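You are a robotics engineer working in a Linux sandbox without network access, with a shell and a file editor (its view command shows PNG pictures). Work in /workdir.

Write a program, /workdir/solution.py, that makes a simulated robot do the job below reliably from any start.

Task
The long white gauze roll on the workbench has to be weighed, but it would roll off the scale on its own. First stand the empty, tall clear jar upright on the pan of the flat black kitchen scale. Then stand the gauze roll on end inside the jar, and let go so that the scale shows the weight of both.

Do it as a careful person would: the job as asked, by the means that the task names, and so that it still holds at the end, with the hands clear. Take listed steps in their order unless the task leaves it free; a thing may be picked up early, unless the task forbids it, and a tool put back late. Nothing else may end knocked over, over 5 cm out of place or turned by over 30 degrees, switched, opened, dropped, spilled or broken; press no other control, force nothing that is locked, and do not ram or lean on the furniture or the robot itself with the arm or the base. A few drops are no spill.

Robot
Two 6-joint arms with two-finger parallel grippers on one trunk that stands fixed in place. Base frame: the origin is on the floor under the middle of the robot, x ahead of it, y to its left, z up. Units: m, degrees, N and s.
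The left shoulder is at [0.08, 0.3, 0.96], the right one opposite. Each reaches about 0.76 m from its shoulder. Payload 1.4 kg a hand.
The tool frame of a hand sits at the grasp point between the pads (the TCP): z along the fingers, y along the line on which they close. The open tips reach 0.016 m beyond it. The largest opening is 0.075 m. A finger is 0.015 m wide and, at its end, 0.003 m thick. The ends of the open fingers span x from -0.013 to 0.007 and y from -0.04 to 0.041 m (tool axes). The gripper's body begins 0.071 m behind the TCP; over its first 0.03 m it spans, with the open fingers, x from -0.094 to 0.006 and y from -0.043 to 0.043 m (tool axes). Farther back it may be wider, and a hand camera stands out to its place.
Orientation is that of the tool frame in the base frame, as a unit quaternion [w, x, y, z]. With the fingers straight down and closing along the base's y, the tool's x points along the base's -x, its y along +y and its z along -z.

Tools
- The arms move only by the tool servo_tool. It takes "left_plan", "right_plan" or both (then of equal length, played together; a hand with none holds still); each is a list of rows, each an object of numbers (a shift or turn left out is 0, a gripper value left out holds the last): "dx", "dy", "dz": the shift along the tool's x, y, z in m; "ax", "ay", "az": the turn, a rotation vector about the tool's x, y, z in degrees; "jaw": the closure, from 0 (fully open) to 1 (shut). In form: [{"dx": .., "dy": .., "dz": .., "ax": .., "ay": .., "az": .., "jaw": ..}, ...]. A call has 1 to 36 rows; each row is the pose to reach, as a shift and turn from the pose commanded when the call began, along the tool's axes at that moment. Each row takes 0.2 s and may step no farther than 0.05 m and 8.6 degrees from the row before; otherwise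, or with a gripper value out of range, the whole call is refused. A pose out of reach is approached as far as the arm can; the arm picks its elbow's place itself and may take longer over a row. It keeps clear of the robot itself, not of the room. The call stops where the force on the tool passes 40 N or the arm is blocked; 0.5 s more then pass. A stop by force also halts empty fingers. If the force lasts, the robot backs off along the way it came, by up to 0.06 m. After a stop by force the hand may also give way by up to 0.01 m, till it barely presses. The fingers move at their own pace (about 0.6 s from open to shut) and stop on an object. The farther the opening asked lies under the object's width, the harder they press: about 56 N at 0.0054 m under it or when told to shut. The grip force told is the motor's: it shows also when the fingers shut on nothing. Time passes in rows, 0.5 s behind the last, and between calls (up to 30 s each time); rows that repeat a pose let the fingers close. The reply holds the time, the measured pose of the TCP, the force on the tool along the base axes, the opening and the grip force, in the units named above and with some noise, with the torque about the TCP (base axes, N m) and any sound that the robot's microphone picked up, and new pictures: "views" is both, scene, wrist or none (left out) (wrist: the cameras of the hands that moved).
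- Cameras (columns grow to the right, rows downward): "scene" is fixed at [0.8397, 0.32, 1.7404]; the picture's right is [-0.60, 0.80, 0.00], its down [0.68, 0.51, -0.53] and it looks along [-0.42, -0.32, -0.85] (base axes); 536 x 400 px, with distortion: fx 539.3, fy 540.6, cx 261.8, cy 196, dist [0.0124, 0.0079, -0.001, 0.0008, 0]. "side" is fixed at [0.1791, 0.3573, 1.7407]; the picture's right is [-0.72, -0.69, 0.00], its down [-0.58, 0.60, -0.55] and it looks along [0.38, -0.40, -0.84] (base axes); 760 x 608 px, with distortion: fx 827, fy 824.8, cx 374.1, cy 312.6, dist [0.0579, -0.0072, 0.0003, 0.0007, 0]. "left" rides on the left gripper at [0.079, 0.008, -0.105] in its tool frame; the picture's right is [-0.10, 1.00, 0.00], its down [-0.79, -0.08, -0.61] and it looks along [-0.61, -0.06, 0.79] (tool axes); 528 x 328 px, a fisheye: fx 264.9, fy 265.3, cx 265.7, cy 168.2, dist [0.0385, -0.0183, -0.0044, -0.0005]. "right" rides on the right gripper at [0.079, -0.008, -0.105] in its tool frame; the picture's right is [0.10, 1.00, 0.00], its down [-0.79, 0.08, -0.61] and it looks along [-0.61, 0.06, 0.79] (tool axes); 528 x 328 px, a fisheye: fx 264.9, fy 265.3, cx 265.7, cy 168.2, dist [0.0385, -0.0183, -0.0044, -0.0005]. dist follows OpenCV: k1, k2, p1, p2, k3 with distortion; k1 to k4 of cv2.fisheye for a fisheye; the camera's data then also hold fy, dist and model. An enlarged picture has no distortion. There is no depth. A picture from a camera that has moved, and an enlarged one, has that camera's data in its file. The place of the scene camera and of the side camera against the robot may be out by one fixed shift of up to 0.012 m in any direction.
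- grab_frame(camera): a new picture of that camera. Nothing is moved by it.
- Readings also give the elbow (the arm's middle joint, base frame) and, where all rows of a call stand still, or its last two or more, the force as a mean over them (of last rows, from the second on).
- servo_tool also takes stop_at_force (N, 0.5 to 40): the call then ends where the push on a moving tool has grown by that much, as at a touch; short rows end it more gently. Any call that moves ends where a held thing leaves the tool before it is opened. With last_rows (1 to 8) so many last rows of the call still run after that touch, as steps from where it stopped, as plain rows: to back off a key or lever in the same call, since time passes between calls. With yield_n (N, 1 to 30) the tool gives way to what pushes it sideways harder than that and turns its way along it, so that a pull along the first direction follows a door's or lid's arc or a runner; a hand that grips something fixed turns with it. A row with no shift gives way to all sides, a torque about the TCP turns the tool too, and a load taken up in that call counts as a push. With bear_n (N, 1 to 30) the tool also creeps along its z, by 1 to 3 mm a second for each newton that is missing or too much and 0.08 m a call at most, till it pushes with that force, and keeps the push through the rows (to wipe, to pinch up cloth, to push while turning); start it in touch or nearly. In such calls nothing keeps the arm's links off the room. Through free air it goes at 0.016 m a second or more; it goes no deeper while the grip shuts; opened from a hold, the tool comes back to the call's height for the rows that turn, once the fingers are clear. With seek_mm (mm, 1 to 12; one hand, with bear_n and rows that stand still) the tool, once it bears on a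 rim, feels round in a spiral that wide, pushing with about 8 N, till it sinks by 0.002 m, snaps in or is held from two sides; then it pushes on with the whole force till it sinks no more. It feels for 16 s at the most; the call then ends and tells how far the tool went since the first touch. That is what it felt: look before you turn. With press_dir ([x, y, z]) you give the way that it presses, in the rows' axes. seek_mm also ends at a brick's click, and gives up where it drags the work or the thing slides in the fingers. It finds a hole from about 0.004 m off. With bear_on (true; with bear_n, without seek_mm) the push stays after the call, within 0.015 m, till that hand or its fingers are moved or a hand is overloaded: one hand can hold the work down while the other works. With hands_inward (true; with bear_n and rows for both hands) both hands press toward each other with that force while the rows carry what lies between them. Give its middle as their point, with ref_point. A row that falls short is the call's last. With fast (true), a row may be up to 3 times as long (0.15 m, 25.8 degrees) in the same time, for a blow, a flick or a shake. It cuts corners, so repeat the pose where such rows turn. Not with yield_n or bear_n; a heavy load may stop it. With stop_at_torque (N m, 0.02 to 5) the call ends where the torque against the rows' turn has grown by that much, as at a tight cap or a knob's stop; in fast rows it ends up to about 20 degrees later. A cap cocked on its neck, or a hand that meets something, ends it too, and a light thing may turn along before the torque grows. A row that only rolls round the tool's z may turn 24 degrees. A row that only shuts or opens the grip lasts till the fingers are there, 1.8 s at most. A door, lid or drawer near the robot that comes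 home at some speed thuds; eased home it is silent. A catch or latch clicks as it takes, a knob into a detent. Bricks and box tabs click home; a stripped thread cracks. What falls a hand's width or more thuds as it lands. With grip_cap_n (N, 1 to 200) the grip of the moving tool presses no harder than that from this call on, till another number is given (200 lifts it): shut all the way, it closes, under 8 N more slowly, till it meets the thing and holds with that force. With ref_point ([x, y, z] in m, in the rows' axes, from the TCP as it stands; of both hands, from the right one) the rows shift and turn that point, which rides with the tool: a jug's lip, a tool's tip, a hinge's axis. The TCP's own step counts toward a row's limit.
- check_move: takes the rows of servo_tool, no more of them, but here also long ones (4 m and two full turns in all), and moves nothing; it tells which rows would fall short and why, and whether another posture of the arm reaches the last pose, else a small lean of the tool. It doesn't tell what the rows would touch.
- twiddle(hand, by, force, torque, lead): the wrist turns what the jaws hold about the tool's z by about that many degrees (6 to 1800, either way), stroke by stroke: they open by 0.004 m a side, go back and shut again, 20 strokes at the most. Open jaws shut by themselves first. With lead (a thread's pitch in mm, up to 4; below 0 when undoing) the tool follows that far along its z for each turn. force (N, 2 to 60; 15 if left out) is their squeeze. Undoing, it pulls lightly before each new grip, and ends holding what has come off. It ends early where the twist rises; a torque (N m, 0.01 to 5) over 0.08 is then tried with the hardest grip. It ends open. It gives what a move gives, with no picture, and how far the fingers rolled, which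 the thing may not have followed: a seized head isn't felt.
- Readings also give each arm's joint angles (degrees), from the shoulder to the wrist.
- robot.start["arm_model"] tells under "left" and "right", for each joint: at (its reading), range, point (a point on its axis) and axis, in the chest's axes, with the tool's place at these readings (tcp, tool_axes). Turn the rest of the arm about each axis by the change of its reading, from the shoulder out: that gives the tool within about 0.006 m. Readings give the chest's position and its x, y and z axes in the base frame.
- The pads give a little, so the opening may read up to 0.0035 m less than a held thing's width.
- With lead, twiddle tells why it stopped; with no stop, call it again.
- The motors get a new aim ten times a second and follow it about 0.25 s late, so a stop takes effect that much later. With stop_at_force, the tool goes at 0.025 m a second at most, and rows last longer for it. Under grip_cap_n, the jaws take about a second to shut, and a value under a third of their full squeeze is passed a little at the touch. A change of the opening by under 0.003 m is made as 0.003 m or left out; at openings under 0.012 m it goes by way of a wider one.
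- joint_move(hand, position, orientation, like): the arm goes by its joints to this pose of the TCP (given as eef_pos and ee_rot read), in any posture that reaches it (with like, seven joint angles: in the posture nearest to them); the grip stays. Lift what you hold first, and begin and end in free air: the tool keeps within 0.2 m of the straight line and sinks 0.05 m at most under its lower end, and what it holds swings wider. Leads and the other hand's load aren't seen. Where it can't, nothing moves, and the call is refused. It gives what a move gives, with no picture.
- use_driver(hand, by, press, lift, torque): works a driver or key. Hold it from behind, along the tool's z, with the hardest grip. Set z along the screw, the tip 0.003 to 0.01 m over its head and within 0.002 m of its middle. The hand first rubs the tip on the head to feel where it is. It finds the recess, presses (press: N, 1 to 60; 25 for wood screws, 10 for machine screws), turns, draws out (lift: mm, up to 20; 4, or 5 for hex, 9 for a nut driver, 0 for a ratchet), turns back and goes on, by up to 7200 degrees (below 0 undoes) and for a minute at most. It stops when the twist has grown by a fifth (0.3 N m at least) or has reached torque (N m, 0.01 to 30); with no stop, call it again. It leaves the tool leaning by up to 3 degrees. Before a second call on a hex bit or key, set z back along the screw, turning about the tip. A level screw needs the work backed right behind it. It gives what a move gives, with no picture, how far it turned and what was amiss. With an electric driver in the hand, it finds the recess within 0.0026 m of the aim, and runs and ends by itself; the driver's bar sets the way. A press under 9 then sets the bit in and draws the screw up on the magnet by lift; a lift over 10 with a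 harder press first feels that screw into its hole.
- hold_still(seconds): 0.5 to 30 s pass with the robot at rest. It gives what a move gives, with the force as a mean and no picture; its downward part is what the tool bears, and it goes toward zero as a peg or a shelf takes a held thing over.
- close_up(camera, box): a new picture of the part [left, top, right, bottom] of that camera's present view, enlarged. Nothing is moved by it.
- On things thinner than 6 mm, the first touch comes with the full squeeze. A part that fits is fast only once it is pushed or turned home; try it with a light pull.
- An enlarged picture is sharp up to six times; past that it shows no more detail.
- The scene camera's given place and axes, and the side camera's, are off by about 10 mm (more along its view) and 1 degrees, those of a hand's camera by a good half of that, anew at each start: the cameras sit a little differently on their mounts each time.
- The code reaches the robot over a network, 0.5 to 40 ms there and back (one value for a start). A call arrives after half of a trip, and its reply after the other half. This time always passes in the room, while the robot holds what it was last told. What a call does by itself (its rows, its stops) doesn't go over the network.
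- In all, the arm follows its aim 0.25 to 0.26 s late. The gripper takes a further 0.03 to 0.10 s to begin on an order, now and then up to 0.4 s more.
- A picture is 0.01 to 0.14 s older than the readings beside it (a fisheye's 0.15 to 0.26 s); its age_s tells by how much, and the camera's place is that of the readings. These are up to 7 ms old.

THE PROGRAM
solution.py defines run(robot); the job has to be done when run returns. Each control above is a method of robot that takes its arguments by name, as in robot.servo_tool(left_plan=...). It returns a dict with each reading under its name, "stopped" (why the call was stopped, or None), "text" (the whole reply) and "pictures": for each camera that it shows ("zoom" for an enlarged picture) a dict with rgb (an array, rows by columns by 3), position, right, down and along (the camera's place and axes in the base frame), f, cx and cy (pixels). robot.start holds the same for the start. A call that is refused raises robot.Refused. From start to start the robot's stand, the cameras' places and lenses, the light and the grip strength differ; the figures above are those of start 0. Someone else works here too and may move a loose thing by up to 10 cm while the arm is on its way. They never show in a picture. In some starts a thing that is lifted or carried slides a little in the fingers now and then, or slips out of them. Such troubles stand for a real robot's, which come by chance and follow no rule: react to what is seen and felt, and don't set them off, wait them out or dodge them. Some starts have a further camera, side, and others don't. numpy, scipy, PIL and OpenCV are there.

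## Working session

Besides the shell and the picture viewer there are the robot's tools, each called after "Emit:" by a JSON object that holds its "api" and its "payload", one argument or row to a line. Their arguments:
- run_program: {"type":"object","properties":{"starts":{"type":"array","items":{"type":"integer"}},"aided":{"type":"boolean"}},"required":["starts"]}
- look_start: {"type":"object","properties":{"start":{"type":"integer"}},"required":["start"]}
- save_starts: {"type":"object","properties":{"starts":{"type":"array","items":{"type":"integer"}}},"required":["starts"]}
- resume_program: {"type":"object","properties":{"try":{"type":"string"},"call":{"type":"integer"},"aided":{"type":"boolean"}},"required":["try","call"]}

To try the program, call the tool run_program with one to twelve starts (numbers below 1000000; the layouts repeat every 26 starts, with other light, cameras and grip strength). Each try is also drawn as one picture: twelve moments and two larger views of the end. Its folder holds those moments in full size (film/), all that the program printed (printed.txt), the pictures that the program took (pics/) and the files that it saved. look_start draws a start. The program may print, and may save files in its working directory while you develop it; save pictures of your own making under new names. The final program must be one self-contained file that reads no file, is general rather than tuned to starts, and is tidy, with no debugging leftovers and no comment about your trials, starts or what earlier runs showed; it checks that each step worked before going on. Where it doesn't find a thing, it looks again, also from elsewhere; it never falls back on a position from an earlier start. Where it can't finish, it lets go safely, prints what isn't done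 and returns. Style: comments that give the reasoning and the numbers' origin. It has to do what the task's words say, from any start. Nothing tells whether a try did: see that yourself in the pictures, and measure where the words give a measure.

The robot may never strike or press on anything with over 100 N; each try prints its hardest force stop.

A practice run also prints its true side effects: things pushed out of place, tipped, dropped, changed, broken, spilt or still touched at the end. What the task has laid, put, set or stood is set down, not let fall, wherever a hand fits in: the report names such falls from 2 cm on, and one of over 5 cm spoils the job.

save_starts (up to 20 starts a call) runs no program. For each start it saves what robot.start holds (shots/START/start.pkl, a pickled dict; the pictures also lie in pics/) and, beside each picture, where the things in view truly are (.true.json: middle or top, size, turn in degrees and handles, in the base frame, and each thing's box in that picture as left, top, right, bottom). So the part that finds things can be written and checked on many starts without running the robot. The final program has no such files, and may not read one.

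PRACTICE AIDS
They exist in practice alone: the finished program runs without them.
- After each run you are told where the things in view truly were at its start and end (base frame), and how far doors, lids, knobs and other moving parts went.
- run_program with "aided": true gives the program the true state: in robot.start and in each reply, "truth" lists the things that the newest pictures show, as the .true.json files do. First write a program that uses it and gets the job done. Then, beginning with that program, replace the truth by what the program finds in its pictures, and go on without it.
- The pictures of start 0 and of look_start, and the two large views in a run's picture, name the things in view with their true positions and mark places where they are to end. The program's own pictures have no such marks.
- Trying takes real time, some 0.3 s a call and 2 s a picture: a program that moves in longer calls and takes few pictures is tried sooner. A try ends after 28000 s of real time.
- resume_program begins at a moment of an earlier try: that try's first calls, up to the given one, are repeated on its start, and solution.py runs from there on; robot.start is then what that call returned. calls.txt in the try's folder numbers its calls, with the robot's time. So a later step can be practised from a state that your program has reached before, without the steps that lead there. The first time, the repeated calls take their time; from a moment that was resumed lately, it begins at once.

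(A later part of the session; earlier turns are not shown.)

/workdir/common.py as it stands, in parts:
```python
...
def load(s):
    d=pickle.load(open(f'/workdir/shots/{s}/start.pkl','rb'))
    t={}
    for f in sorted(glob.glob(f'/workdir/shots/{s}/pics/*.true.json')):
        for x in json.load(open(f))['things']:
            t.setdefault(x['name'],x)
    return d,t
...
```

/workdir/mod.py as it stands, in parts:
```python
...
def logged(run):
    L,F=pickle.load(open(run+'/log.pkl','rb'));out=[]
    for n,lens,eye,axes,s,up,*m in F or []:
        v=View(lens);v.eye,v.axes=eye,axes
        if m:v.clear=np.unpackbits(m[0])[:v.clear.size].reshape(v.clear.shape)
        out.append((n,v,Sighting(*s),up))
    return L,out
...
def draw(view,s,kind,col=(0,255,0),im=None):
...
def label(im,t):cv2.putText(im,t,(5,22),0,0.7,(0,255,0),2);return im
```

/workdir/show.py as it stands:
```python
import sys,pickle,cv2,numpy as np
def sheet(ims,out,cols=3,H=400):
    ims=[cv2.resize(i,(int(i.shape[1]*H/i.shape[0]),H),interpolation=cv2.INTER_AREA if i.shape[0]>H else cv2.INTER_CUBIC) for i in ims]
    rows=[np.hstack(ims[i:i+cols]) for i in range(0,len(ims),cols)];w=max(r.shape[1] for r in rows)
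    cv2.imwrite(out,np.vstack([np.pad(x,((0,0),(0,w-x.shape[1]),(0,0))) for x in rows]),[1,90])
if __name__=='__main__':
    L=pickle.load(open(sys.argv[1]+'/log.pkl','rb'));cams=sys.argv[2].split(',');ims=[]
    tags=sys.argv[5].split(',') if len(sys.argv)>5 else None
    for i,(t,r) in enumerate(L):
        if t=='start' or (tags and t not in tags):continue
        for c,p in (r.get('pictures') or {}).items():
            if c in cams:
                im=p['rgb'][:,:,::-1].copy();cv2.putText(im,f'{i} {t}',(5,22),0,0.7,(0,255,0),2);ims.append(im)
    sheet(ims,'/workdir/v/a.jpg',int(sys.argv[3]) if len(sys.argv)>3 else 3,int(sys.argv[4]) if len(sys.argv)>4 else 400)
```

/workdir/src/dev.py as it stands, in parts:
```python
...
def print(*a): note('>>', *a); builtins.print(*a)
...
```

```bash
cd /workdir && cat src/p3_job.py
```

```text
WORK_MIDDLE, WORK_REACH = np.array([0.58, 0.0, BENCH]), 0.3
SURE = {"scale": 0.165, "scale moved": 0.2, "pink tub": 0.12, "magenta tub": 0.08, "landmarks": 0.13, "fingers": 0.25,
        "jar": 0.07, "roll": 0.17, "roll near": 0.06, "roll upright": 0.12}
CARRY_HEIGHT = SCALE_TOP + 0.017
PINCH_DEPTH = 0.017
ROLL_GRIP = 0.085
ROLL_BELOW = ROLL_GRIP + ROLL_LENGTH / 2


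def route(start, goal, tubs):
    path = np.linspace(start, goal, 13)
    for _ in range(200):
        pull = (path[:-2] + path[2:]) / 2 - path[1:-1]
        for name, place in tubs.items():
            away = (path[1:-1] - place) * [1, 1, 0]
            gap = np.linalg.norm(away, axis=1, keepdims=True) - TUBS[name].radius - JAR_RADIUS
            pull += 0.6 * np.maximum(0.02 - gap, 0) * unit(away)
        path[1:-1] += 0.5 * pull
    touched = [TUBS[name].top for name, place in tubs.items()
               if apart(path[2:-2], place).min() < TUBS[name].radius + JAR_RADIUS - 0.006]
    if touched:
        return np.linspace(start, goal, 13) + (max(touched) + 0.02 - CARRY_HEIGHT) * UP
    return path


def pinch_pose(rim, axis, bearing, tilt, depth):
    axes = hand_axes(bearing, tilt)
    sin, cos = np.sin(np.radians(tilt)), np.cos(np.radians(tilt))
    height = 0.015 * cos + 0.006 * sin - depth
    front = 0.015 * sin + 0.0075 * cos
    back = 0.015 * sin - 0.006 * cos - depth * sin / cos
    place = (JAR_NECK - 0.002) * axes[:, 1] + height * UP - (front + back) / 2 * heading(bearing)
    lean = turn_between(UP, axis)
    return rim + lean @ place, lean @ axes


class Job:
    def __init__(self, robot):
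        self.robot = robot
        self.left, self.right = Arm(robot, "left"), Arm(robot, "right")
        self.fixed = [Camera(robot, name) for name in ("scene", "side") if name in robot.start["pictures"]]
        self.scale, self.tubs, self.jar, self.jar_expected = None, {}, None, None
        self.depth = PINCH_DEPTH
        self.placings, self.jar_placed, self.roll_released = 0, False, False
        self.way_back = []

    def landmarks(self):
        frame = scale_frame(self.scale.axis)
        rims = [place + TUBS[name].radius * RING for name, place in self.tubs.items()]
        return (np.vstack([self.scale.place + SCALE_EDGES @ frame] + rims),
                np.vstack([SCALE_TANGENTS @ frame] + [np.cross(UP, RING)] * len(rims)))

    def pan(self):
        return self.scale.place + PAN_SHIFT * self.scale.axis

    def note_landmarks(self, camera, give=1e-5):
        view = camera.latest
        scale = find_scale(view, WORK_MIDDLE, WORK_REACH, give)
        note("scale", camera.name, scale.score, scale.place * 1000, scale.axis)
        if self.scale:
            before = scale_score(view, self.scale.place[None], self.scale.axis[None], view.blur_for(0.0015, WORK_MIDDLE))
            if scale.score > max(SURE["scale moved"], 2 * before[0]):
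                note("SCALE MOVED")
                self.scale = scale
        elif scale.score > SURE["scale"]:
            self.scale, camera.placed = scale._replace(place=at_height(scale.place, SCALE_TOP)), True
        else:
            return
        for name, tub in TUBS.items():
            seen = find_tub(view, WORK_MIDDLE + [0.05, 0.1, 0], WORK_REACH, tub)
            note(name, seen.score, seen.place * 1000)
            if seen.score > SURE[name] and (name not in self.tubs or apart(seen.place, self.tubs[name]) > 0.012):
                self.tubs[name] = seen.place

    def survey(self):
        for camera in self.fixed:
            camera.look()
            if self.scale and not camera.placed:
                camera.register(*self.landmarks())
            if camera.placed or not self.scale:
                self.note_landmarks(camera)

    def look_for_scale(self):
        self.survey()
        for arm, aside in ((self.right, 0.0), (self.right, 0.5), (self.left, -0.5), (self.left, 0.0)):
            if self.scale:
                return
            rest = arm.pose()
            arm.swing(arm.vantage(WORK_MIDDLE, 0.12, 1.07, 20, aside))
            arm.look()
            self.note_landmarks(arm, give=0.012)
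            arm.swing(rest)
            self.survey()
        if not self.scale:
            raise Setback("the scale is not to be seen")

    def watchers(self):
        return [self.left] + [camera for camera in self.fixed if camera.placed]

    def sight_jar(self, cameras, reach):
        self.survey()
        self.left.look()
        self.left.register(*self.landmarks())
        around = at_height(self.jar_expected, BENCH + JAR_HEIGHT)
        rough = find_jar([camera.latest for camera in cameras], around, reach, self.tubs, favour=0.2)
        views = [camera.close_up(rough.place - 0.06 * UP, 0.12) for camera in cameras]
        jar = find_jar(views, rough.place, 0.02, self.tubs, lean=0.24)
        note("jar", rough.score, rough.place * 1000, "|", jar.score, jar.place * 1000, np.degrees(jar.axis[:2]))
        for view in views: show(view, jar, "jar")
        if jar.score > SURE["jar"]:
            self.jar, self.jar_expected = jar, jar.place
        return jar.score > SURE["jar"]

    def look_for_jar(self):
        arm, eye = self.left, self.fixed[0].latest.eye
        if self.jar_expected is None:
            views = [camera.latest for camera in self.fixed if camera.placed]
            self.jar_expected = find_jar(views, self.pan() + JAR_HEIGHT * UP, 0.25, self.tubs).place if views else self.pan()
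        for target, away in ((self.jar_expected, 0.15), (self.pan(), 0.25)):
            rim = at_height(target, BENCH + JAR_HEIGHT)
            poses = filter(None, (arm.vantage(rim, away, 1.13, 25, aside, glance=0.35) for aside in (-0.3, 0.0, -0.6)))
            for pose in sorted(poses, key=lambda pose: arm.in_the_way(pose, eye, rim))[:2]:
                arm.swing(pose, jaw=0.9)
                self.jar_expected = rim
                if self.sight_jar(self.watchers(), 0.22):
                    return
        raise Setback("the jar is not to be seen")

    def jar_on_pan(self):
        off = scale_frame(self.scale.axis) @ (self.jar.place - JAR_HEIGHT * self.jar.axis - self.pan())
        note("jar off pan", off * 1000, degrees_between(self.jar.axis, UP))
        allowed = PAN_HALF - JAR_FOOT + (0.006 if self.jar_placed else -0.008 if self.placings < 3 else 0.0)
        self.jar_placed = np.abs(off).max() < allowed and degrees_between(self.jar.axis, UP) < 7
        return self.jar_placed

    def plan_pinch(self):
        arm, rim = self.left, self.jar.place
        axis = self.jar.axis if degrees_between(self.jar.axis, UP) > 4 else UP
        carried = CARRY_HEIGHT + JAR_HEIGHT
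        path = route(at_height(rim, carried), at_height(self.pan(), carried), self.tubs)
        best = None
        for tilt in range(48, 76, 3):
            for aside in np.radians([8, 0, 16]):
                pick = pinch_pose(rim, axis, arm.bearing(rim) + aside, tilt, self.depth)
                carry = [pinch_pose(place, UP, arm.bearing(place) + aside, tilt, self.depth) for place in path]
                slack = arm.slack(carry[-1], pick, carry[0], carry[6])
                if best is None or slack > best[0]:
                    best = slack, pick, carry, tilt
            if best[0] > 15:
                break
        note("plan", best[0], best[3])
        if best[0] < 0:
            raise Setback("the jar or the pan is out of reach")
        return best[1:3]

    def pick_jar(self):
        arm = self.left
        for _ in range(2):
            expected = self.jar.place
            arm.swing(arm.vantage(expected, 0.05, expected[2] + 0.06, 40), jaw=0.0)
            if not self.sight_jar([arm], 0.12):
                raise Setback("the jar is no longer where it was")
            if apart(self.jar.place, expected) < 0.025:
                break
        else:
            raise Setback("the looks at the jar do not agree")
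        (place, axes), carry = self.plan_pinch()
        over = place + 0.03 * UP - 0.015 * axes[:, 2], axes
        arm.swing(over, jaw=0.4)
        arm.settle(over, within=0.005)
        arm.follow([(place, axes)], step=0.012)
        arm.settle((place, axes))
        opening = arm.grip(1.0)
        note("pinch", opening * 1000)
        peek("pinched")
        if not 0.0025 < opening < 0.009:
            self.depth += 0.004 if opening < 0.009 else -0.005
            raise Setback("the pinch on the jar's rim is not sound")
        arm.held, arm.least_opening = "jar", 0.001
        return carry

    def carry_jar(self, carry):
        arm = self.left
        arm.follow(carry[:1], step=0.012)
        arm.settle(carry[0], within=0.004)
        peek("lifted")
        for pose in carry[1:]:
            self.jar_expected = pose[0] - JAR_NECK * pose[1][:, 1]
            arm.follow([pose], step=0.012)
            trace("leg", (arm.pose()[0] - pose[0])[2] * 1000)
        arm.settle(carry[-1], within=0.003)
        peek("carried")

    def move_jar(self):
        arm = self.left
        try:
            self.carry_jar(self.pick_jar())
            self.placings += 1
        finally:
            if arm.held:
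                arm.touch_down(SCALE_TOP + JAR_HEIGHT)
                peek("lowered")
            arm.grip(min(0.5, 1 - arm.opening() / 0.075))
            arm.shift(0.04 * UP - 0.04 * arm.pose()[1][:, 2], step=0.015)

    def look_for_roll(self):
        arm = self.right
        seen = [find_lying_roll(camera.latest, WORK_MIDDLE + [0, -0.12, 0], WORK_REACH) for camera in self.fixed]
        for roll in seen: note("roll", roll.score, roll.place * 1000, roll.axis)
        likely = [roll.place for roll in sorted(seen, key=lambda roll: -roll.score) if roll.score > SURE["roll"]]
        for around in likely + [self.pan() + (x, y, 0) for x, y in ((-0.05, -0.22), (-0.1, -0.38), (0.05, -0.12))]:
            pose = arm.vantage(around, 0.11, 1.05, 20)
            if pose:
                arm.swing(pose, jaw=0.0)
                arm.look()
                view = arm.close_up(around, 0.2)
                roll = find_lying_roll(view, around, 0.13, give=0.008)
                note("roll whole", roll.score, roll.place * 1000, roll.axis)
                show(view, roll, "lying")
                if roll.score > SURE["roll"]:
                    return roll
        raise Setback("the roll is not to be seen")

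    def across_roll(self, place, axis, lean):
        down = unit(axis[2] * axis - UP)
        out = np.cross(axis, down)
        along = np.cos(lean) * down + np.sin(lean) * out * np.sign(out @ heading(self.right.bearing(place)))
        return np.column_stack([axis, np.cross(along, axis), along])

    def roll_grip(self, roll, toward):
        axis = roll.axis * np.sign(roll.axis @ toward)
        place = at_height(roll.place - ROLL_GRIP * axis, BENCH + ROLL_RADIUS)
        for lean in np.radians(range(0, 41, 3)):
            axes = self.across_roll(place, unit(axis * [1, 1, 0]), lean)
            if self.right.slack((place, axes), (place + 0.03 * UP, axes)) > 10:
                return place, axes
        return None

    def stand_up_path(self, grip):
        place, axis = grip[0] + 0.04 * UP, grip[1][:, 0]
        axes = self.across_roll(place, axis, np.radians(30))
        tip = place + ROLL_BELOW * axis
        end = at_height(tip - 0.08 * axis, tip[2])
        turn = Rotation.from_matrix(hand_axes(self.right.bearing(end), 90) @ axes.T).as_rotvec()
        steps = [(t, turn_by(t * turn) @ axes) for t in np.linspace(0, 1, 11)]
        return [(tip + t * (end - tip) - ROLL_BELOW * turned[:, 0], turned) for t, turned in steps]

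    def choose_grip(self, roll):
        options = []
        for toward in (roll.axis, -roll.axis):
            grip = self.roll_grip(roll, toward)
            slack = self.right.slack(*self.stand_up_path(grip)[::2]) if grip else -np.inf
            note("grip", slack)
            if slack > 0:
                options.append((min(slack, 5) + 50 * min(apart(grip[0], self.jar.place), 0.3), grip))
        if not options:
            raise Setback("the roll is out of reach")
        return max(options, key=lambda option: option[0])[1]

    def over_roll(self, grip, height):
        place, axes = grip
        inward = -heading(self.right.bearing(place))
        for pull in (0.0, 0.02, 0.04, 0.06, 0.09):
            pose = place + height * UP + pull * inward, axes
            if self.right.slack(pose) > 5:
                break
        return pose

    def pick_roll(self):
        arm = self.right
        roll = self.look_for_roll()
        grip = self.choose_grip(roll)
        arm.swing(self.over_roll(grip, 0.1), jaw=0.2)
        for _ in range(2):
            arm.follow([self.over_roll(grip, 0.055)], step=0.02)
            view = arm.look()
            roll = refit_roll([view], grip[0], ROLL_LENGTH - ROLL_BELOW, grip[1][:, 0], grip[1][:, 1],
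                              [0.012, 0.007, 0.01, 0.07, 0.07], True)
            note("roll near", roll.score, roll.place * 1000, roll.axis, (roll.place - ROLL_GRIP * roll.axis - grip[0]) @ grip[1] * 1000)
            show(view, roll, "lying")
            if roll.score < SURE["roll near"]:
                raise Setback("the roll is no longer where it was")
            before, grip = grip, self.roll_grip(roll, roll.axis)
            if not grip:
                raise Setback("the roll is out of reach")
            if apart(grip[0], before[0]) < 0.008:
                break
        place, axes = grip
        arm.follow([(place - 0.035 * axes[:, 2], axes), (place - 0.015 * axes[:, 2], axes)], step=0.01, jaw=0.3)
        for jaw in (0.55, 1.0):
            arm.touch_down(BENCH + 0.016 + arm.opening() / 2 * abs(axes[2, 1]))
            opening = arm.grip(jaw)
        note("roll grip", opening * 1000, (arm.pose()[0] - place) * 1000)
        peek("gripped")
        if not 0.022 < opening < 0.029:
            raise Setback("the fingers missed the roll")
        arm.held, arm.least_opening = "roll", 0.012
        return grip

    def raise_roll(self, grip):
        arm = self.right
        self.way_back = [grip]
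        path = self.stand_up_path(grip)
        lift = [(grip[0] + 0.02 * UP, grip[1]), path[0]]
        arm.follow(lift, step=0.012)
        arm.settle(path[0], within=0.006)
        peek("rlift")
        place, axes = path[-1]
        for poses in (path, [(at_height(place, self.jar.place[2] + 0.04 + ROLL_BELOW), axes)]):
            arm.follow(poses, step=0.025)
            self.way_back += poses
        peek("rup")

    def sight_upright_roll(self, pivot, behind, axis, sideways, widths):
        views = [camera.close_up(pivot - 0.07 * axis, 0.17) for camera in self.watchers()]
        roll = refit_roll(views, pivot, behind, axis, sideways, widths, False)
        for view in views: show(view, roll, "lying")
        roll = roll._replace(place=roll.place - ROLL_LENGTH / 2 * roll.axis)
        note("upright roll", roll.score, roll.place * 1000, np.degrees(roll.axis[:2]), (roll.place - pivot + behind * axis) * 1000)
        return roll if roll.score > SURE["roll upright"] else None

    def insert_roll(self):
        arm = self.right
        foot, axis = np.array([ROLL_BELOW, 0, 0.003]), np.array([-1.0, 0, 0])

        def holding_at(place):
            upright = hand_axes(arm.bearing(place), 90)
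            upright = turn_between(upright @ axis, UP) @ upright
            for slant in np.radians(range(0, 25, 2)):
                axes = turn_by(-slant * upright[:, 1]) @ upright
                if arm.slack((place - axes @ foot, axes)) > 15:
                    break
            return place - axes @ foot, axes

        if not (self.sight_jar(self.watchers(), 0.15) and self.jar_on_pan()):
            raise Setback("the jar is no longer on the pan")
        mouth = self.jar.place + 0.025 * UP
        target = mouth + 0.02 * UP + 0.08 * unit((arm.pose()[0] - mouth) * [1, 1, 0])
        for look in range(5):
            pose = holding_at(target)
            arm.follow([pose], step=0.025)
            arm.settle(pose, within=0.004)
            place, axes = arm.pose()
            length = -foot @ axis
            roll = self.sight_upright_roll(place + axes @ (foot + length * axis), length, axes @ axis, axes[:, 1],
                                           [0.015, 0.015, 0.015, 0.07, 0.25])
            peek("hover")
            if not roll:
                raise Setback("the roll is not to be seen over the jar")
            foot, axis = (roll.place - place) @ axes, roll.axis @ axes
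            if look and apart(roll.place, mouth) < 0.012:
                break
            target = mouth
        else:
            raise Setback("the roll does not come over the jar's mouth")
        lowest = max(SCALE_TOP + JAR_FLOOR - 0.002, SCALE_TOP + JAR_HEIGHT + 0.02 + foot @ axis)
        note("lowest", lowest * 1000, foot * 1000)
        if lowest > SCALE_TOP + JAR_FLOOR + 0.015:
            raise Setback("the roll is held too far from its end")
        floor = at_height(self.jar.place, lowest)
        descent = [holding_at(place) for place in np.linspace(mouth, floor + 0.02 * UP, 8)]
        self.way_back += descent[:1]
        arm.follow(descent, step=0.02)
        arm.settle(descent[-1], within=0.004)
        peek("rdown0")
        arm.follow([holding_at(floor)], step=0.005)
        peek("rdown")

    def move_roll(self):
        arm = self.right
        arm.offset = self.left.offset * [1, 1, 0]
        try:
            self.raise_roll(self.pick_roll())
            self.roll_released = True
            self.insert_roll()
        except Setback:
            if arm.held:
                arm.follow(self.way_back[::-1], step=0.02)
                arm.touch_down(BENCH + 0.016)
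            raise
        finally:
            arm.grip(min(0.3, 1 - arm.opening() / 0.075))
            arm.shift(0.015 * UP - 0.05 * arm.pose()[1][:, 2], step=0.015)
            if arm.pose()[1][2, 2] > -0.7:
                arm.shift(0.03 * UP - 0.07 * arm.pose()[1][:, 2])
            arm.swing(self.right_rest)

    def roll_in_jar(self):
        roll = self.sight_upright_roll(self.jar.place, JAR_HEIGHT, UP, heading(0.0), [0.018, 0.018, 0.005, 0.2, 0.2])
        return roll and apart(roll.place + JAR_HEIGHT * roll.axis / roll.axis[2], self.jar.place) < JAR_NECK

    def work(self):
        for arm in (self.left, self.right):
            arm.follow([(at_height(arm.pose()[0] - [0.03, 0, 0], 1.02), hand_axes(0.0, 20))])
            arm.find_mount(self.robot.grab_frame(camera=arm.name)["pictures"][arm.name])
        self.right_rest = self.right.pose()
        for _ in range(12):
            try:
                if not self.scale:
                    self.look_for_scale()
                self.look_for_jar()
                if not self.jar_on_pan():
                    self.move_jar()
                elif self.roll_released and self.roll_in_jar():
                    print("done")
                    return
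                else:
                    self.move_roll()
            except Setback as setback:
                print("Setback:", setback)


def run(robot):
    Job(robot).work()
```

```bash
cd /workdir && cat src/dev.py; cat rep.py; cat fits.py; cat mod.py
```

```text
# ---------------- development wrapper ----------------
import builtins, pickle, time, traceback
_out = open('out.txt', 'w')
_D = {'log': [], 'truth': {}, 'robot': None, 'n': 0, 'clock': 0, 'tag': ''}
def _fmt(a):
    if isinstance(a, (np.ndarray, list, tuple)): return '[' + ' '.join(_fmt(x) for x in a) + ']'
    if isinstance(a, (float, np.floating)): return '%.0f' % a if abs(a) >= 20 else '%.1f' % a if abs(a) >= 1 else '%.2f' % a
    return str(a)
def note(*a): builtins.print('%3d %5.1f' % (len(_D['log']), _D['clock']), *map(_fmt, a), file=_out, flush=True)
def print(*a): note('>>', *a); builtins.print(*a)
def peek(tag):
    if not _D['truth'] or not PEEK: return
    _D['robot'].close_up(camera='scene', box=[0, 0, 536, 400]) if False else _D['robot'].grab_frame(camera='scene')
    T = _D['truth']; o = []
    for k in ('clear jar', 'gauze roll'):
        if k in T: o += [k[-4:], np.array(T[k]['centre']) * 1000, 't', T[k]['tilt'], 'foot', T[k]['foot_top_z'][0] * 1000]
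    note('  ##', tag, *o, _D.pop('tr', ''))
def trace(tag, v): _D.setdefault('tr', []).append(v)
def show(view, s, kind):
    im = view.lens['rgb'][:, :, ::-1].copy()
    if kind == 'jar': P = jar_outline(s.place[None], s.axis[None], view.eye)[0][0]
    else:
        P = s.place + np.linspace(-.5, .5, 20)[:, None] * ROLL_LENGTH * s.axis
        a = unit(np.cross(s.axis, view.eye - s.place)) * ROLL_RADIUS; P = np.vstack([P + a, P - a])
    for u, v in zip(*view.pixel(P)):
        if abs(u) < 3000 and abs(v) < 3000: cv2.circle(im, (int(u * 16), int(v * 16)), 24, (0, 255, 0), -1, cv2.LINE_AA, 4)
    _D['n'] += 1; cv2.putText(im, '#%d c%d %.2f' % (_D['n'], len(_D['log']), s.score), (5, 28), 0, 1.0, (0, 255, 0), 2)
    cv2.imwrite('fit%02d.jpg' % _D['n'], im)
    _D.setdefault('fits', []).append((len(_D['log']), view.lens, view.eye, view.axes, tuple(s), kind, np.packbits(view.clear)))
class _Proxy:
    def __init__(s, robot):
        s._r = robot; s.Refused = robot.Refused; s.start = dict(robot.start)
        if NO_SIDE: s.start['pictures'] = {k: v for k, v in s.start['pictures'].items() if k != 'side'}
        s._keep('start', {}, robot.start)
    def _keep(s, name, kw, r):
        for t in r.get('truth') or []: _D['truth'][t['name']] = t
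        _D['clock'] = r.get('clock', _D['clock']); _D['log'].append((name, kw, dict(r)))
        extra = [l for l in r.get('text', '').split('\n') if 'reach' in l or 'sound' in l or 'heard' in l]
        if (r.get('stopped') and 'stop_at_force' not in kw) or extra: note('  !', name, r.get('stopped'), extra)
    def __getattr__(s, name):
        def call(**kw):
            r = getattr(s._r, name)(**kw); s._keep(name, kw, r); return r
        return call
_run = run
def run(robot):
    _D['robot'] = _Proxy(robot); t0 = time.process_time()
    T = _D['truth']
    for k in ('clear jar', 'gauze roll', 'kitchen scale pan', 'pink tub', 'magenta tub'):
        if k in T: note('  ##', k, np.array(T[k].get('centre') or T[k]['top']) * 1000, T[k]['yaw'])
    try: _run(_D['robot'])
    except Exception: note(traceback.format_exc()); raise
    finally:
        peek('end'); note('cpu', time.process_time() - t0)
        pickle.dump((_D['log'], _D.get('fits')), open('log.pkl', 'wb'))
"""one-screen report of a batch"""
import sys,glob,re,os
for run in sorted(glob.glob('/workdir/runs/%s_*'%sys.argv[1]),key=lambda r:int(r.split('start')[-1])):
    if len(sys.argv)>2 and run.split('start')[-1] not in sys.argv[2].split(','):continue
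    T=open(run+'/out.txt').read().split('\n');g=lambda p:[m for l in T for m in re.findall(p,l)]
    pan=[float(x) for x in g(r'scale pan \[(.*?)\]')[0].split()] if g(r'scale pan \[') else None
    print('==',os.path.basename(run),'t',T[-2].split()[1],'cpu',g(r'cpu (\S+)'),'pan',pan)
    print('  scale',g(r'scale \w+ (\S+)')[:1],'reg',' '.join(g(r'register left (\S+)')),'| jar',' '.join(x.replace(' ','/') for x in g(r'jar views \[(.*)\]')[2::2]))
    print('  off',g(r'off pan (\[.*?\])')[1:],'pinch',g(r'pinch (\d\S+)'),'low',g(r'lowered +jar (\[.*?\] t \d+)'))
    print('  roll',g(r' roll (0\S+)'),'whole',g(r'whole (\S+)'),'near',[(a,b) for a,b in g(r'near (\S+) .*(\[.*\])$')],'grip',g(r'roll grip (.*)'))
    print('  up',' '.join(x.replace(' ','/') for x in g(r'roll views \[(\S+ .*)\]')),g(r'lowest (.*)'),'rdown',g(r'rdown +jar.* roll (.*)'))
    print('  end',g(r'## end (.*)'))
    for l in T:
        if ('>>' in l and 'done' not in l) or ' ! ' in l or 'MOVED' in l or 'Error' in l:print('   ',l[:150])
import sys,glob,cv2
from show import sheet
fs=sorted(glob.glob(sys.argv[1]+'/fit*.jpg'))
if len(sys.argv)>4: fs=[fs[int(i)-1] for i in sys.argv[4].split(',')]
sheet([cv2.imread(f) for f in fs],'/workdir/v/a.jpg',int(sys.argv[2]),int(sys.argv[3]))
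"""import the current source parts without the robot"""
import numpy as np,pickle,cv2,glob,sys
exec(''.join(open(f'/workdir/src/{n}.py').read() for n in('p1_see','p2_arm','p3_job')))
NOTES=[]
def note(*a): NOTES.append(a)
def show(*a): pass
def peek(*a): pass
def trace(*a): pass
class Fake:
    def __init__(s,d): s.start=d
def logged(run):
    L,F=pickle.load(open(run+'/log.pkl','rb'));out=[]
    for n,lens,eye,axes,s,up,*m in F or []:
        v=View(lens);v.eye,v.axes=eye,axes
        if m:v.clear=np.unpackbits(m[0])[:v.clear.size].reshape(v.clear.shape)
        out.append((n,v,Sighting(*s),up))
    return L,out
def hand_view(L,i,mount=None):
    """view of log entry i with the gripper masked, uncorrected"""
    name=L[i][1]['camera'];j=i
    while name+'_eef_pos' not in L[j][2] or L[j][2][name+'_eef_pos'] is None: j-=1
    key=(id(L),name)
    if key not in _arms:_arms[key]=Arm(Fake(L[0][2]),name)
    arm=_arms[key];arm.reading=L[j][2]
    return arm.view(list(L[i][2]['pictures'].values())[0])
_arms={}
def truth_at(L,i):
    T={}
    for n,kw,r in L[:i+1]:
        for t in r.get('truth') or []:T[t['name']]=t
    return T
def draw(view,s,kind,col=(0,255,0),im=None):
    if im is None:
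        im=view.lens['rgb'][:,:,::-1].copy();im[view.clear==0]=im[view.clear==0]//2+np.uint8([60,0,0])
    if kind=='up':P=s.place+np.linspace(0,ROLL_LENGTH,20)[:,None]*s.axis
    elif kind=='lying':P=s.place+np.linspace(-.5,.5,20)[:,None]*ROLL_LENGTH*s.axis
    elif kind=='jar':P=jar_outline(s.place[None],s.axis[None],view.eye)[0][0]
    else:P=s.place+SCALE_EDGES@scale_frame(s.axis)
    if len(P)==20:
        a=unit(np.cross(s.axis,view.eye-s.place))*ROLL_RADIUS;P=np.vstack([P+a,P-a])
    for u,v in zip(*view.pixel(P)):
        if abs(u)<3000 and abs(v)<3000:cv2.circle(im,(int(u*16),int(v*16)),22,col,-1,cv2.LINE_AA,4)
    return im
def label(im,t):cv2.putText(im,t,(5,22),0,0.7,(0,255,0),2);return im
```

View /workdir/start0/pics/000_side.png

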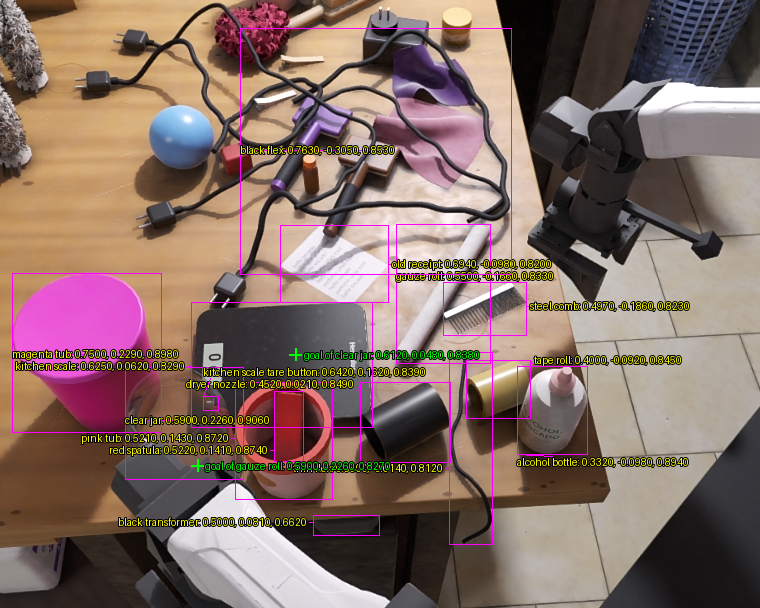

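```bash
cd /workdir && ls runs | tail -20; cat runs/010_*start13/out.txt | cut -c1-200; cat shots/0/pics/*side.true.json | python3 -c "
import json,sys
d=json.load(sys.stdin)
for t in (d if isinstance(d,list) else d.get('things',d)): print({k:v for k,v in t.items() if k!='box'})
" | cut -c1-330
```

```text
005_start3
006_start3
007_start0
007_start1
007_start13
007_start19
007_start2
007_start4
007_start6
007_start9
008_start1
009_start13
009_start34
009_start4
010_start10
010_start13
010_start34
010_start4
010_start5
010_start7
  1   0.0   ## clear jar [537 262 906] -139
  1   0.0   ## gauze roll [522 -132 833] -71
  1   0.0   ## kitchen scale pan [570 86 838] 141
  1   0.0   ## pink tub [473 175 872] -139
  1   0.0 mount left 0.38 [0.39 -0.21 4.4 1.9]
  1   0.0 mount right 0.37 [-9.4 -1.5 0.84 6.3]
  3   1.9 mount left 0.37 [0.54 0.01 4.4 -2.2]
  5   3.8 mount right 0.32 [-9.3 -1.4 0.71 6.6]
  6   3.8 scale scene 0.34 [565 89 838] [-0.62 -0.78 0.00]
  6   3.8 pink tub 0.32 [451 160 925]
  6   3.8 magenta tub 0.35 [684 268 975]
  6   3.8    jar views [0.16]
  8   8.0 scale scene 0.34 [565 89 838] [-0.62 -0.78 0.00]
  8   8.0 pink tub 0.31 [451 160 925]
  8   8.0 magenta tub 0.35 [684 268 975]
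  9   8.0 register left 0.31 [-3.1 1.1 2.0] [-31 -13.1 0.15]
  9   8.0    jar views [0.18 0.14]
 11   8.0    jar views [0.14 0.19]
 11   8.0 jar 0.18 [519 253 994] | 0.19 [521 252 994] [0.83 -1.3]
 11   8.0 jar off pan [141 -121] 1.6
 13  13.4 scale scene 0.32 [565 89 838] [-0.62 -0.78 0.00]
 13  13.4 pink tub 0.11 [534 281 925]
 13  13.4 magenta tub 0.35 [684 268 975]
 14  13.4 register left 0.30 [0.08 1.7 0.35] [6.2 3.7 -1.3]
 14  13.4    jar views [0.11]
 15  13.4    jar views [0.16]
 15  13.4 jar 0.11 [517 252 998] | 0.16 [515 252 999] [1.0 -0.23]
 15  13.4 plan 56 48
 17  18.5 settle left [-0.56 -0.96 -1.6] 1.9
 20  21.3 settle left [-0.49 1.1 -1.0] 1.6
 21  23.2 pinch 3.6
 22  23.2   ## pinched  jar [537 263 907] t 1 foot 820 roll [522 -132 833] t 9 foot 818 
 25  26.2 settle left [0.01 -1.3 0.64] 1.4
 26  26.2   ## lifted  jar [538 261 935] t 1 foot 848 roll [522 -132 833] t 9 foot 818 
 30  30.0   ! servo_tool None [heard: click]
 38  37.5 settle left [-0.22 -1.4 0.74] 1.6
 39  37.5   ## carried  jar [577 90 925] t 2 foot 838 roll [522 -132 833] t 9 foot 818 [9.2 1.6 0.44 2.3 1.9 1.6 1.5 1.3 0.74 0.64 0.44 0.74]
 40  38.7 lower 15.2 15.3 True [-1.5 0.60 -1.3]
 41  39.6 lower 15.3 15.1 True [-3.7 1.6 -1.7]
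 42  40.6 lower 15.1 15.4 True [3.1 -1.7 2.1]
 43  41.5 lower 15.4 15.2 True [-2.4 2.5 -2.4]
 44  42.5 lower 15.2 15.4 True [2.2 -1.9 1.6]
 45  43.5 lower 15.4 15.4 True [4.3 -0.90 2.3]
 46  44.5 lower 15.4 15.0 True [-2.9 1.6 -1.4]
 47  45.4 lower 15.0 15.1 True [-7.8 3.0 -3.4]
 48  45.4   ## lowered  jar [579 89 925] t 1 foot 838 roll [522 -132 833] t 9 foot 818 
 52  50.2 scale scene 0.27 [566 88 838] [-0.61 -0.79 0.00]
 52  50.2 pink tub 0.31 [452 160 925]
 52  50.2 magenta tub 0.35 [684 268 975]
 53  50.2 register left 0.34 [1.0 -0.62 -0.92] [-1.8 -0.50 -1.6]
 53  50.2    jar views [0.11 0.15]
 55  50.2    jar views [0.10 0.18]
 55  50.2 jar 0.15 [562 76 1013] | 0.18 [564 77 1012] [0.30 -0.67]
 55  50.2 jar off pan [-4.4 -9.9] 0.74
 55  50.2 roll 0.39 [507 -156 833] [-0.32 0.95 0.00]
 58  59.2 roll whole 0.29 [504 -126 845] [-0.32 0.95 -0.00]
 58  59.2 grip 40
 58  59.2 grip 45
 61  64.9    roll views [0.15]
 61  64.9 roll near 0.15 [500 -143 835] [-0.34 0.94 0.02] [-14.4 -6.9 -0.49]
 63  66.5    roll views [0.13]
 63  66.5 roll near 0.13 [503 -154 838] [-0.35 0.94 0.01] [-11.0 -0.40 -4.7]
 65  69.8 lower 6.4 3.6 True [6.6 0.50 1.4]
 67  72.5 lower 6.4 3.9 True [6.1 0.70 1.4]
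 68  74.2 roll grip 25 [-0.98 -1.3 9.6]
 69  74.2   ## gripped  jar [578 89 924] t 0 foot 838 roll [524 -131 834] t 6 foot 819 
 71  76.6 settle right [-0.18 -1.0 0.30] 1.1
 72  76.6   ## rlift  jar [578 89 924] t 0 foot 838 roll [529 -129 861] t 33 foot 842 
 73  79.9   ! servo_tool stopped in row 12 (right hand): the held thing left the tool; the commanded pose is now the measured one []
 74  81.9   ! servo_tool None [heard: thud]
 77  86.7 >> Setback: the roll slipped out of the fingers
 79  88.0 scale scene 0.27 [566 87 838] [-0.59 -0.80 0.00]
 79  88.0 pink tub 0.31 [452 160 925]
 79  88.0 magenta tub 0.35 [684 268 975]
 80  88.0 register left 0.30 [-0.78 0.66 0.84] [1.4 -1.8 5.0]
 80  88.0    jar views [0.11 0.15]
 82  88.0    jar views [0.08 0.18]
 82  88.0 jar 0.15 [568 75 1012] | 0.18 [564 77 1014] [0.34 -0.72]
 82  88.0 jar off pan [-4.0 -10.1] 0.79
 82  88.0 roll 0.16 [581 4.0 833] [-0.43 0.90 0.00]
 85  97.1 roll whole 0.06 [399 -272 830] [-0.81 0.58 0.00]
 88  99.9 roll whole 0.11 [346 -426 831] [0.79 0.61 -0.01]
 91 103.0 roll whole 0.10 [585 14.7 837] [-0.17 0.99 -0.00]
 93 107.0   ! servo_tool None [right hand out of reach, approached as far as the arm can: row 3 (row 3: joint 4 at its end (1 is at the shoulder); short by 0.005 m and 0.0 degrees)]
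 94 108.5 >> Setback: the roll is not to be seen
 96 109.8 scale scene 0.26 [565 88 838] [-0.60 -0.80 0.00]
 96 109.8 pink tub 0.30 [451 160 925]
 96 109.8 magenta tub 0.36 [684 268 975]
 97 109.8 register left 0.31 [0.27 -0.91 -0.29] [-5.1 4.9 -3.5]
 97 109.8    jar views [0.09 0.17]
 99 109.8    jar views [0.09 0.18]
 99 109.8 jar 0.17 [568 75 1012] | 0.18 [564 77 1012] [0.73 -1.2]
 99 109.8 jar off pan [-2.8 -10.3] 1.4
 99 109.8 roll 0.15 [581 4.1 833] [-0.43 0.90 0.00]
102 119.2 roll whole 0.07 [388 -265 842] [-0.81 0.58 -0.01]
105 121.9 roll whole 0.11 [345 -424 827] [0.80 0.60 -0.01]
108 124.9 roll whole 0.10 [576 18.1 838] [-0.25 0.97 0.04]
110 129.2   ! servo_tool None [right hand out of reach, approached as far as the arm can: row 4 (row 4: joint 4 at its end (1 is at the shoulder); short by 0.014 m and 0.0 degrees)]
111 130.8 >> Setback: the roll is not to be seen
113 132.1 scale scene 0.25 [566 88 838] [-0.61 -0.79 0.00]
113 132.1 pink tub 0.31 [452 160 925]
113 132.1 magenta tub 0.35 [684 268 975]
114 132.1 register left 0.31 [-0.18 1.1 0.30] [5.8 -4.5 4.1]
114 132.1    jar views [0.12 0.15]
116 132.1    jar views [0.08 0.18]
116 132.1 jar 0.15 [567 75 1014] | 0.18 [564 77 1013] [0.70 -1.3]
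116 132.1 jar off pan [-2.6 -10.7] 1.5
116 132.1 roll 0.15 [580 3.7 833] [-0.43 0.90 0.00]
119 141.9 roll whole 0.08 [595 -6.2 827] [-0.80 0.59 0.01]
122 144.6 roll whole 0.10 [345 -425 832] [0.79 0.61 -0.01]
125 147.6 roll whole 0.09 [587 15.9 835] [-0.22 0.98 0.02]
127 151.9   ! servo_tool None [right hand out of reach, approached as far as the arm can: row 4 (row 4: joint 4 at its end (1 is at the shoulder); short by 0.014 m and 0.0 degrees)]
128 153.5 >> Setback: the roll is not to be seen
130 154.7 scale scene 0.26 [567 87 838] [-0.60 -0.80 0.00]
130 154.7 pink tub 0.31 [451 160 925]
130 154.7 magenta tub 0.35 [684 268 975]
131 154.7 register left 0.30 [0.18 -0.85 0.20] [-5.4 2.8 -3.3]
131 154.7    jar views [0.11 0.16]
133 154.7    jar views [0.10 0.19]
133 154.7 jar 0.16 [567 73 1010] | 0.19 [563 77 1013] [0.04 -1.1]
133 154.7 jar off pan [-3.8 -11.5] 1.1
133 154.7 roll 0.16 [581 4.1 833] [-0.43 0.90 0.00]
136 164.1 roll whole 0.08 [592 0.70 823] [-0.79 0.61 -0.00]
139 166.7 roll whole 0.11 [346 -427 827] [0.80 0.60 -0.00]
142 169.7 roll whole 0.10 [573 16.4 841] [-0.25 0.97 0.04]
144 173.8   ! servo_tool None [right hand out of reach, approached as far as the arm can: row 3 (row 3: joint 4 at its end (1 is at the shoulder); short by 0.007 m and 0.0 degrees)]
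145 175.3 >> Setback: the roll is not to be seen
147 176.6 scale scene 0.28 [565 88 838] [-0.61 -0.80 0.00]
147 176.6 pink tub 0.31 [452 160 925]
147 176.6 magenta tub 0.35 [684 268 975]
148 176.6 register left 0.30 [0.11 0.75 0.14] [5.4 -5.7 2.3]
148 176.6    jar views [0.12 0.15]
150 176.6    jar views [0.07 0.19]
150 176.6 jar 0.15 [567 75 1013] | 0.19 [563 76 1011] [0.18 -1.4]
150 176.6 jar off pan [-3.6 -10.9] 1.4
150 176.6 roll 0.15 [580 3.8 833] [-0.43 0.90 0.00]
153 185.8 roll whole 0.09 [597 -5.7 824] [-0.79 0.61 -0.00]
156 188.6 roll whole 0.10 [343 -426 831] [0.79 0.62 -0.01]
159 191.4 roll whole 0.09 [584 11.4 836] [-0.24 0.97 0.04]
161 195.5   ! servo_tool None [right hand out of reach, approached as far as the arm can: row 3 (row 3: joint 4 at its end (1 is at the shoulder); short by 0.007 m and 0.0 degrees)]
162 197.1 >> Setback: the roll is not to be seen
164 198.3 scale scene 0.27 [567 87 838] [-0.60 -0.80 0.00]
164 198.3 pink tub 0.30 [451 160 925]
164 198.3 magenta tub 0.35 [684 268 975]
165 198.3 register left 0.30 [-0.07 -0.93 -0.24] [-5.4 5.8 -3.5]
165 198.3    jar views [0.10 0.17]
167 198.3    jar views [0.09 0.18]
167 198.3 jar 0.17 [568 74 1010] | 0.18 [564 77 1013] [0.30 -0.91]
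167 198.3 jar off pan [-3.8 -10.8] 0.96
167 198.3 roll 0.15 [580 3.6 833] [-0.43 0.90 0.00]
170 207.5 roll whole 0.07 [585 -4.5 829] [-0.81 0.59 0.01]
173 210.3 roll whole 0.11 [343 -425 831] [0.80 0.60 -0.00]
176 213.3 roll whole 0.09 [580 16.5 838] [-0.24 0.97 0.04]
178 217.3   ! servo_tool None [right hand out of reach, approached as far as the arm can: row 3 (row 3: joint 4 at its end (1 is at the shoulder); short by 0.01 m and 0.0 degrees)]
179 218.8 >> Setback: the roll is not to be seen
181 220.1 scale scene 0.26 [567 87 838] [-0.60 -0.80 0.00]
181 220.1 pink tub 0.30 [451 160 925]
181 220.1 magenta tub 0.35 [684 268 975]
182 220.1 register left 0.31 [0.01 1.0 0.18] [4.8 -5.1 4.3]
182 220.1    jar views [0.11 0.16]
184 220.1    jar views [0.08 0.18]
184 220.1 jar 0.16 [566 74 1011] | 0.18 [564 76 1012] [0.90 -1.3]
184 220.1 jar off pan [-2.6 -10.0] 1.5
184 220.1 roll 0.15 [581 4.0 833] [-0.43 0.90 0.00]
187 229.6 roll whole 0.07 [593 -8.1 825] [-0.81 0.59 0.03]
190 232.3 roll whole 0.11 [338 -417 831] [0.85 0.53 0.00]
193 235.1 roll whole 0.11 [584 12.9 835] [-0.26 0.97 0.04]
195 239.3   ! servo_tool None [right hand out of reach, approached as far as the arm can: row 4 (row 4: joint 4 at its end (1 is at the shoulder); short by 0.014 m and 0.0 degrees)]
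196 240.8 >> Setback: the roll is not to be seen
198 242.1 scale scene 0.26 [566 88 838] [-0.61 -0.79 0.00]
198 242.1 pink tub 0.31 [452 160 925]
198 242.1 magenta tub 0.35 [684 268 975]
199 242.1 register left 0.30 [0.03 -1.1 -0.28] [-5.7 5.5 -3.8]
199 242.1    jar views [0.10 0.17]
201 242.1    jar views [0.09 0.19]
201 242.1 jar 0.17 [566 72 1009] | 0.19 [563 77 1012] [0.20 -1.3]
201 242.1 jar off pan [-3.5 -11.3] 1.3
201 242.1 roll 0.16 [580 3.6 833] [-0.43 0.90 0.00]
204 251.4 roll whole 0.07 [386 -265 846] [-0.81 0.58 -0.01]
207 254.3 roll whole 0.11 [340 -425 829] [0.80 0.60 -0.01]
210 257.3 roll whole 0.09 [580 18.7 834] [-0.25 0.97 0.04]
212 261.3   ! servo_tool None [right hand out of reach, approached as far as the arm can: row 3 (row 3: joint 4 at its end (1 is at the shoulder); short by 0.008 m and 0.0 degrees)]
213 262.8 >> Setback: the roll is not to be seen
215 264.2 scale scene 0.28 [566 88 838] [-0.61 -0.79 0.00]
215 264.2 pink tub 0.31 [452 160 925]
215 264.2 magenta tub 0.36 [684 268 975]
216 264.2 register left 0.30 [-0.13 1.1 0.27] [5.9 -5.3 3.1]
216 264.2    jar views [0.12 0.15]
218 264.2    jar views [0.07 0.19]
218 264.2 jar 0.15 [567 75 1012] | 0.19 [563 76 1011] [0.22 -1.3]
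218 264.2 jar off pan [-3.9 -10.6] 1.3
218 264.2 roll 0.15 [580 3.6 833] [-0.43 0.90 0.00]
221 273.5 roll whole 0.07 [593 -10.1 829] [-0.83 0.56 0.06]
224 276.3 roll whole 0.11 [345 -424 829] [0.80 0.59 -0.02]
227 279.2 roll whole 0.09 [587 14.3 833] [-0.22 0.98 0.02]
229 283.3   ! servo_tool None [right hand out of reach, approached as far as the arm can: row 3 (row 3: joint 4 at its end (1 is at the shoulder); short by 0.005 m and 0.0 degrees)]
230 284.8 >> Setback: the roll is not to be seen
232 286.1 scale scene 0.27 [566 88 838] [-0.61 -0.79 0.00]
232 286.1 pink tub 0.30 [451 160 925]
232 286.1 magenta tub 0.35 [684 268 975]
233 286.1 register left 0.31 [0.06 -0.83 -0.27] [-6.2 5.1 -1.7]
233 286.1    jar views [0.10 0.15]
235 286.1    jar views [0.10 0.18]
235 286.1 jar 0.15 [567 73 1010] | 0.18 [564 77 1013] [0.27 -1.1]
235 286.1 jar off pan [-3.6 -10.9] 1.1
235 286.1 roll 0.15 [581 4.0 833] [-0.43 0.90 -0.00]
238 295.3 roll whole 0.08 [590 0.66 822] [-0.80 0.61 0.01]
241 298.1 roll whole 0.11 [343 -423 831] [0.80 0.60 -0.01]
244 301.0 roll whole 0.11 [584 19.2 830] [-0.23 0.97 0.01]
246 305.0   ! servo_tool None [right hand out of reach, approached as far as the arm can: row 3 (row 3: joint 4 at its end (1 is at the shoulder); short by 0.007 m and 0.0 degrees)]
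247 306.5 >> Setback: the roll is not to be seen
248 306.5   ## end  jar [578 89 924] t 0 foot 838 roll [271 -274 13.0] t 93 foot -1.0 
248 306.5 cpu 142
{'name': 'clear jar', 'centre': [0.59, 0.226, 0.906], 'size': [0.104, 0.099, 0.172], 'yaw': -142.0, 'tilt': 0, 'foot_top_z': [0.82, 0.992]}
{'name': 'kitchen scale pan', 'top': [0.612, 0.048, 0.838], 'size': [0.146, 0.14], 'yaw': 138.0}
{'name': 'gauze roll', 'centre': [0.55, -0.166, 0.833], 'size': [0.235, 0.026, 0.026], 'yaw': -75.0, 'tilt': 9, 'foot_top_z': [0.818, 0.848]}
{'name': 'steel comb', 'centre': [0.497, -0.186, 0.823], 'size': [0.11, 0.038, 0.006], 'yaw': -107.0, 'tilt': 0, 'foot_top_z': [0.82, 0.826]}
{'name': 'pink tub', 'centre': [0.521, 0.143, 0.872], 'size': [0.098, 0.093, 0.104], 'yaw': -142.0, 'tilt': 0, 'foot_top_z': [0.82, 0.924]}
{'name': 'red spatula', 'centre': [0.522, 0.141, 0.874], 'size': [0.03, 0.006, 0.122], 'yaw': -142.0, 'tilt': 38, 'foot_top_z': [0.824, 0.923]}
{'name': 'tape roll', 'centre': [0.4, -0.092, 0.845], 'size': [0.063, 0.052, 0.049], 'yaw': -113.0, 'tilt': 0, 'foot_top_z': [0.82, 0.869]}
{'name': 'alcohol bottle', 'centre': [0.332, -0.098, 0.894], 'size': [0.066, 0.066, 0.148], 'yaw': -177.0, 'tilt': 0, 'foot_top_z': [0.82, 0.968]}
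{'name': 'dryer nozzle', 'centre': [0.452, 0.021, 0.849], 'size': [0.087, 0.062, 0.059], 'yaw': -106.0, 'tilt': 0, 'foot_top_z': [0.82, 0.879]}
{'name': 'kitchen scale tare button', 'centre': [0.642, 0.162, 0.839], 'handles': [[0.642, 0.162, 0.841]], 'moves': 'slides', 'axis': [0.0, 0.0, -1.0], 'now': -0.0, 'shut_open': [0.0, 0.002]}
{'name': 'thin flex', 'centre': [0.38, -0.014, 0.812], 'corners': [[0.47, -0.116, 0.823], [0.47, -0.116, 0.823], [0.324, 0.05, 0.745], [0.308, 0.03, 0.792]], 'top_z': 0.829}
{'name': 'black transformer', 'centre': [0.5, 0.081, 0.662], 'size': [0.09, 0.11, 0.075], 'yaw': -132.0, 'tilt': 0, 'foot_top_z': [0.625, 0.7]}
{'name': 'kitchen scale', 'centre': [0.625, 0.062, 0.829], 'size': [0.17, 0.22, 0.018], 'yaw': 138.0, 'tilt': 0, 'foot_top_z': [0.82, 0.838]}
{'name': 'magenta tub', 'centre': [0.75, 0.229, 0.898], 'size': [0.14, 0.14, 0.155], 'yaw': -132.0, 'tilt': 0, 'foot_top_z': [0.82, 0.975]}
{'name': 'old receipt', 'centre': [0.694, -0.098, 0.82], 'corners': [[0.759, -0.135, 0.82], [0.747, -0.045, 0.82], [0.629, -0.061, 0.82], [0.641, -0.151, 0.82]], 'top_z': 0.821, 'own_corners': [[0.629, -0.061, 0.82], [0.641, -0.151, 0.82], [0.759, -0.135, 0.82], [0.747, -0.045, 0.82]], 'lies_open': 1.0}
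{'name': 'black flex', 'centre': [0.763, -0.305, 0.853], 'corners': [[0.89, -0.494, 0.877], [0.97, -0.279, 0.824], [0.77, 0.003, 0.83], [0.578, -0.328, 0.84]], 'top_z': 0.899}
```

```bash
cd /workdir && cat > t_g.py <<'E'
import pickle,glob,numpy as np,re,sys
from scipy.spatial.transform import Rotation as R
for run in sorted(glob.glob('runs/%s_*'%sys.argv[1])):
    try:L,F=pickle.load(open(run+'/log.pkl','rb'))
    except Exception as e: continue
    T=open(run+'/out.txt').read().split('\n')
    out=[]
    for l in T:
        m=re.match(r'\s*(\d+)\s+\S+\s+## (gripped|rup|hover|rdown) ',l)
        if not m: continue
        i=int(m[1])-1
        tr={t['name']:t for t in L[i][2]['truth']}
        if 'gauze roll' not in tr: continue
        j=i
        while L[j][2].get('right_eef_pos') is None:j-=1
        p=np.array(L[j][2]['right_eef_pos']);w,x,y,z=L[j][2]['right_ee_rot'];A=R.from_quat([x,y,z,w]).as_matrix()
        out.append('%s %s'%(m[2],np.round((np.array(tr['gauze roll']['centre'])-p)@A*1000).astype(int)))
    print(run[5:],*out)
E
python3 t_g.py '0[01][09]'; grep -h "slipped" runs/00[5-9]*/out.txt runs/010*/out.txt | head; grep -l slipped runs/*/printed.txt
```

```text
009_start13 gripped [94 -4 15] gripped [ 519 -282   23] gripped [89 -1  4] gripped [106   0 -47] gripped [94 -4 16] rup [100  -3  71] hover [102  -4  71] hover [103  -4  71] hover [103  -4  70] hover [102  -6  71] rdown [99 -6 73]
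009_start34
009_start4 gripped [50 -7  3] rup [50 -5  3] hover [51 -5  4] hover [52 -6  4] hover [54 -3  5] rdown [52 -4  5]
010_start10 gripped [103  -1   5] rup [109  -4  11] hover [110  -6  11] hover [111  -6  11] rdown [111  -5  10]
010_start13 gripped [99  0  9]
010_start34 gripped [92  6  7] rup [92  5  3] hover [94  5  3] hover [94  5  4] hover [96  7  4] hover [95  5  4]
010_start4 gripped [101 -12  13] rup [103  -9  33] hover [103  -9  34] hover [105 -10  34] rdown [104  -8  35]
010_start5
010_start7 gripped [101   2   8] rup [113  -1   9] hover [114  -2  10] hover [124  -3   7] rdown [115  -2   8]
 64  68.3 >> Setback: the roll slipped out of the fingers
127 155.0 >> Setback: the roll slipped out of the fingers
 77  86.7 >> Setback: the roll slipped out of the fingers
 29  30.5 >> Setback: the jar slipped out of the fingers
runs/009_start13/printed.txt
runs/010_start13/printed.txt
runs/010_start4/printed.txt
```

```bash
cd /workdir && python3 - <<'E'
import sys,cv2,glob
from show import sheet
from mod import *
ims=[]
for r in ('010_start13','010_start10','010_start7'):
    L,F=logged('runs/'+r)
    k=[f for f in F if f[3]=='lying'][:3]
    for n,v,s,kind in k: ims.append(label(draw(v,s,'lying'),'%s c%d'%(r[4:],n)))
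sheet(ims,'v/a.jpg',3,330)
E
```

```text
(no output)
```

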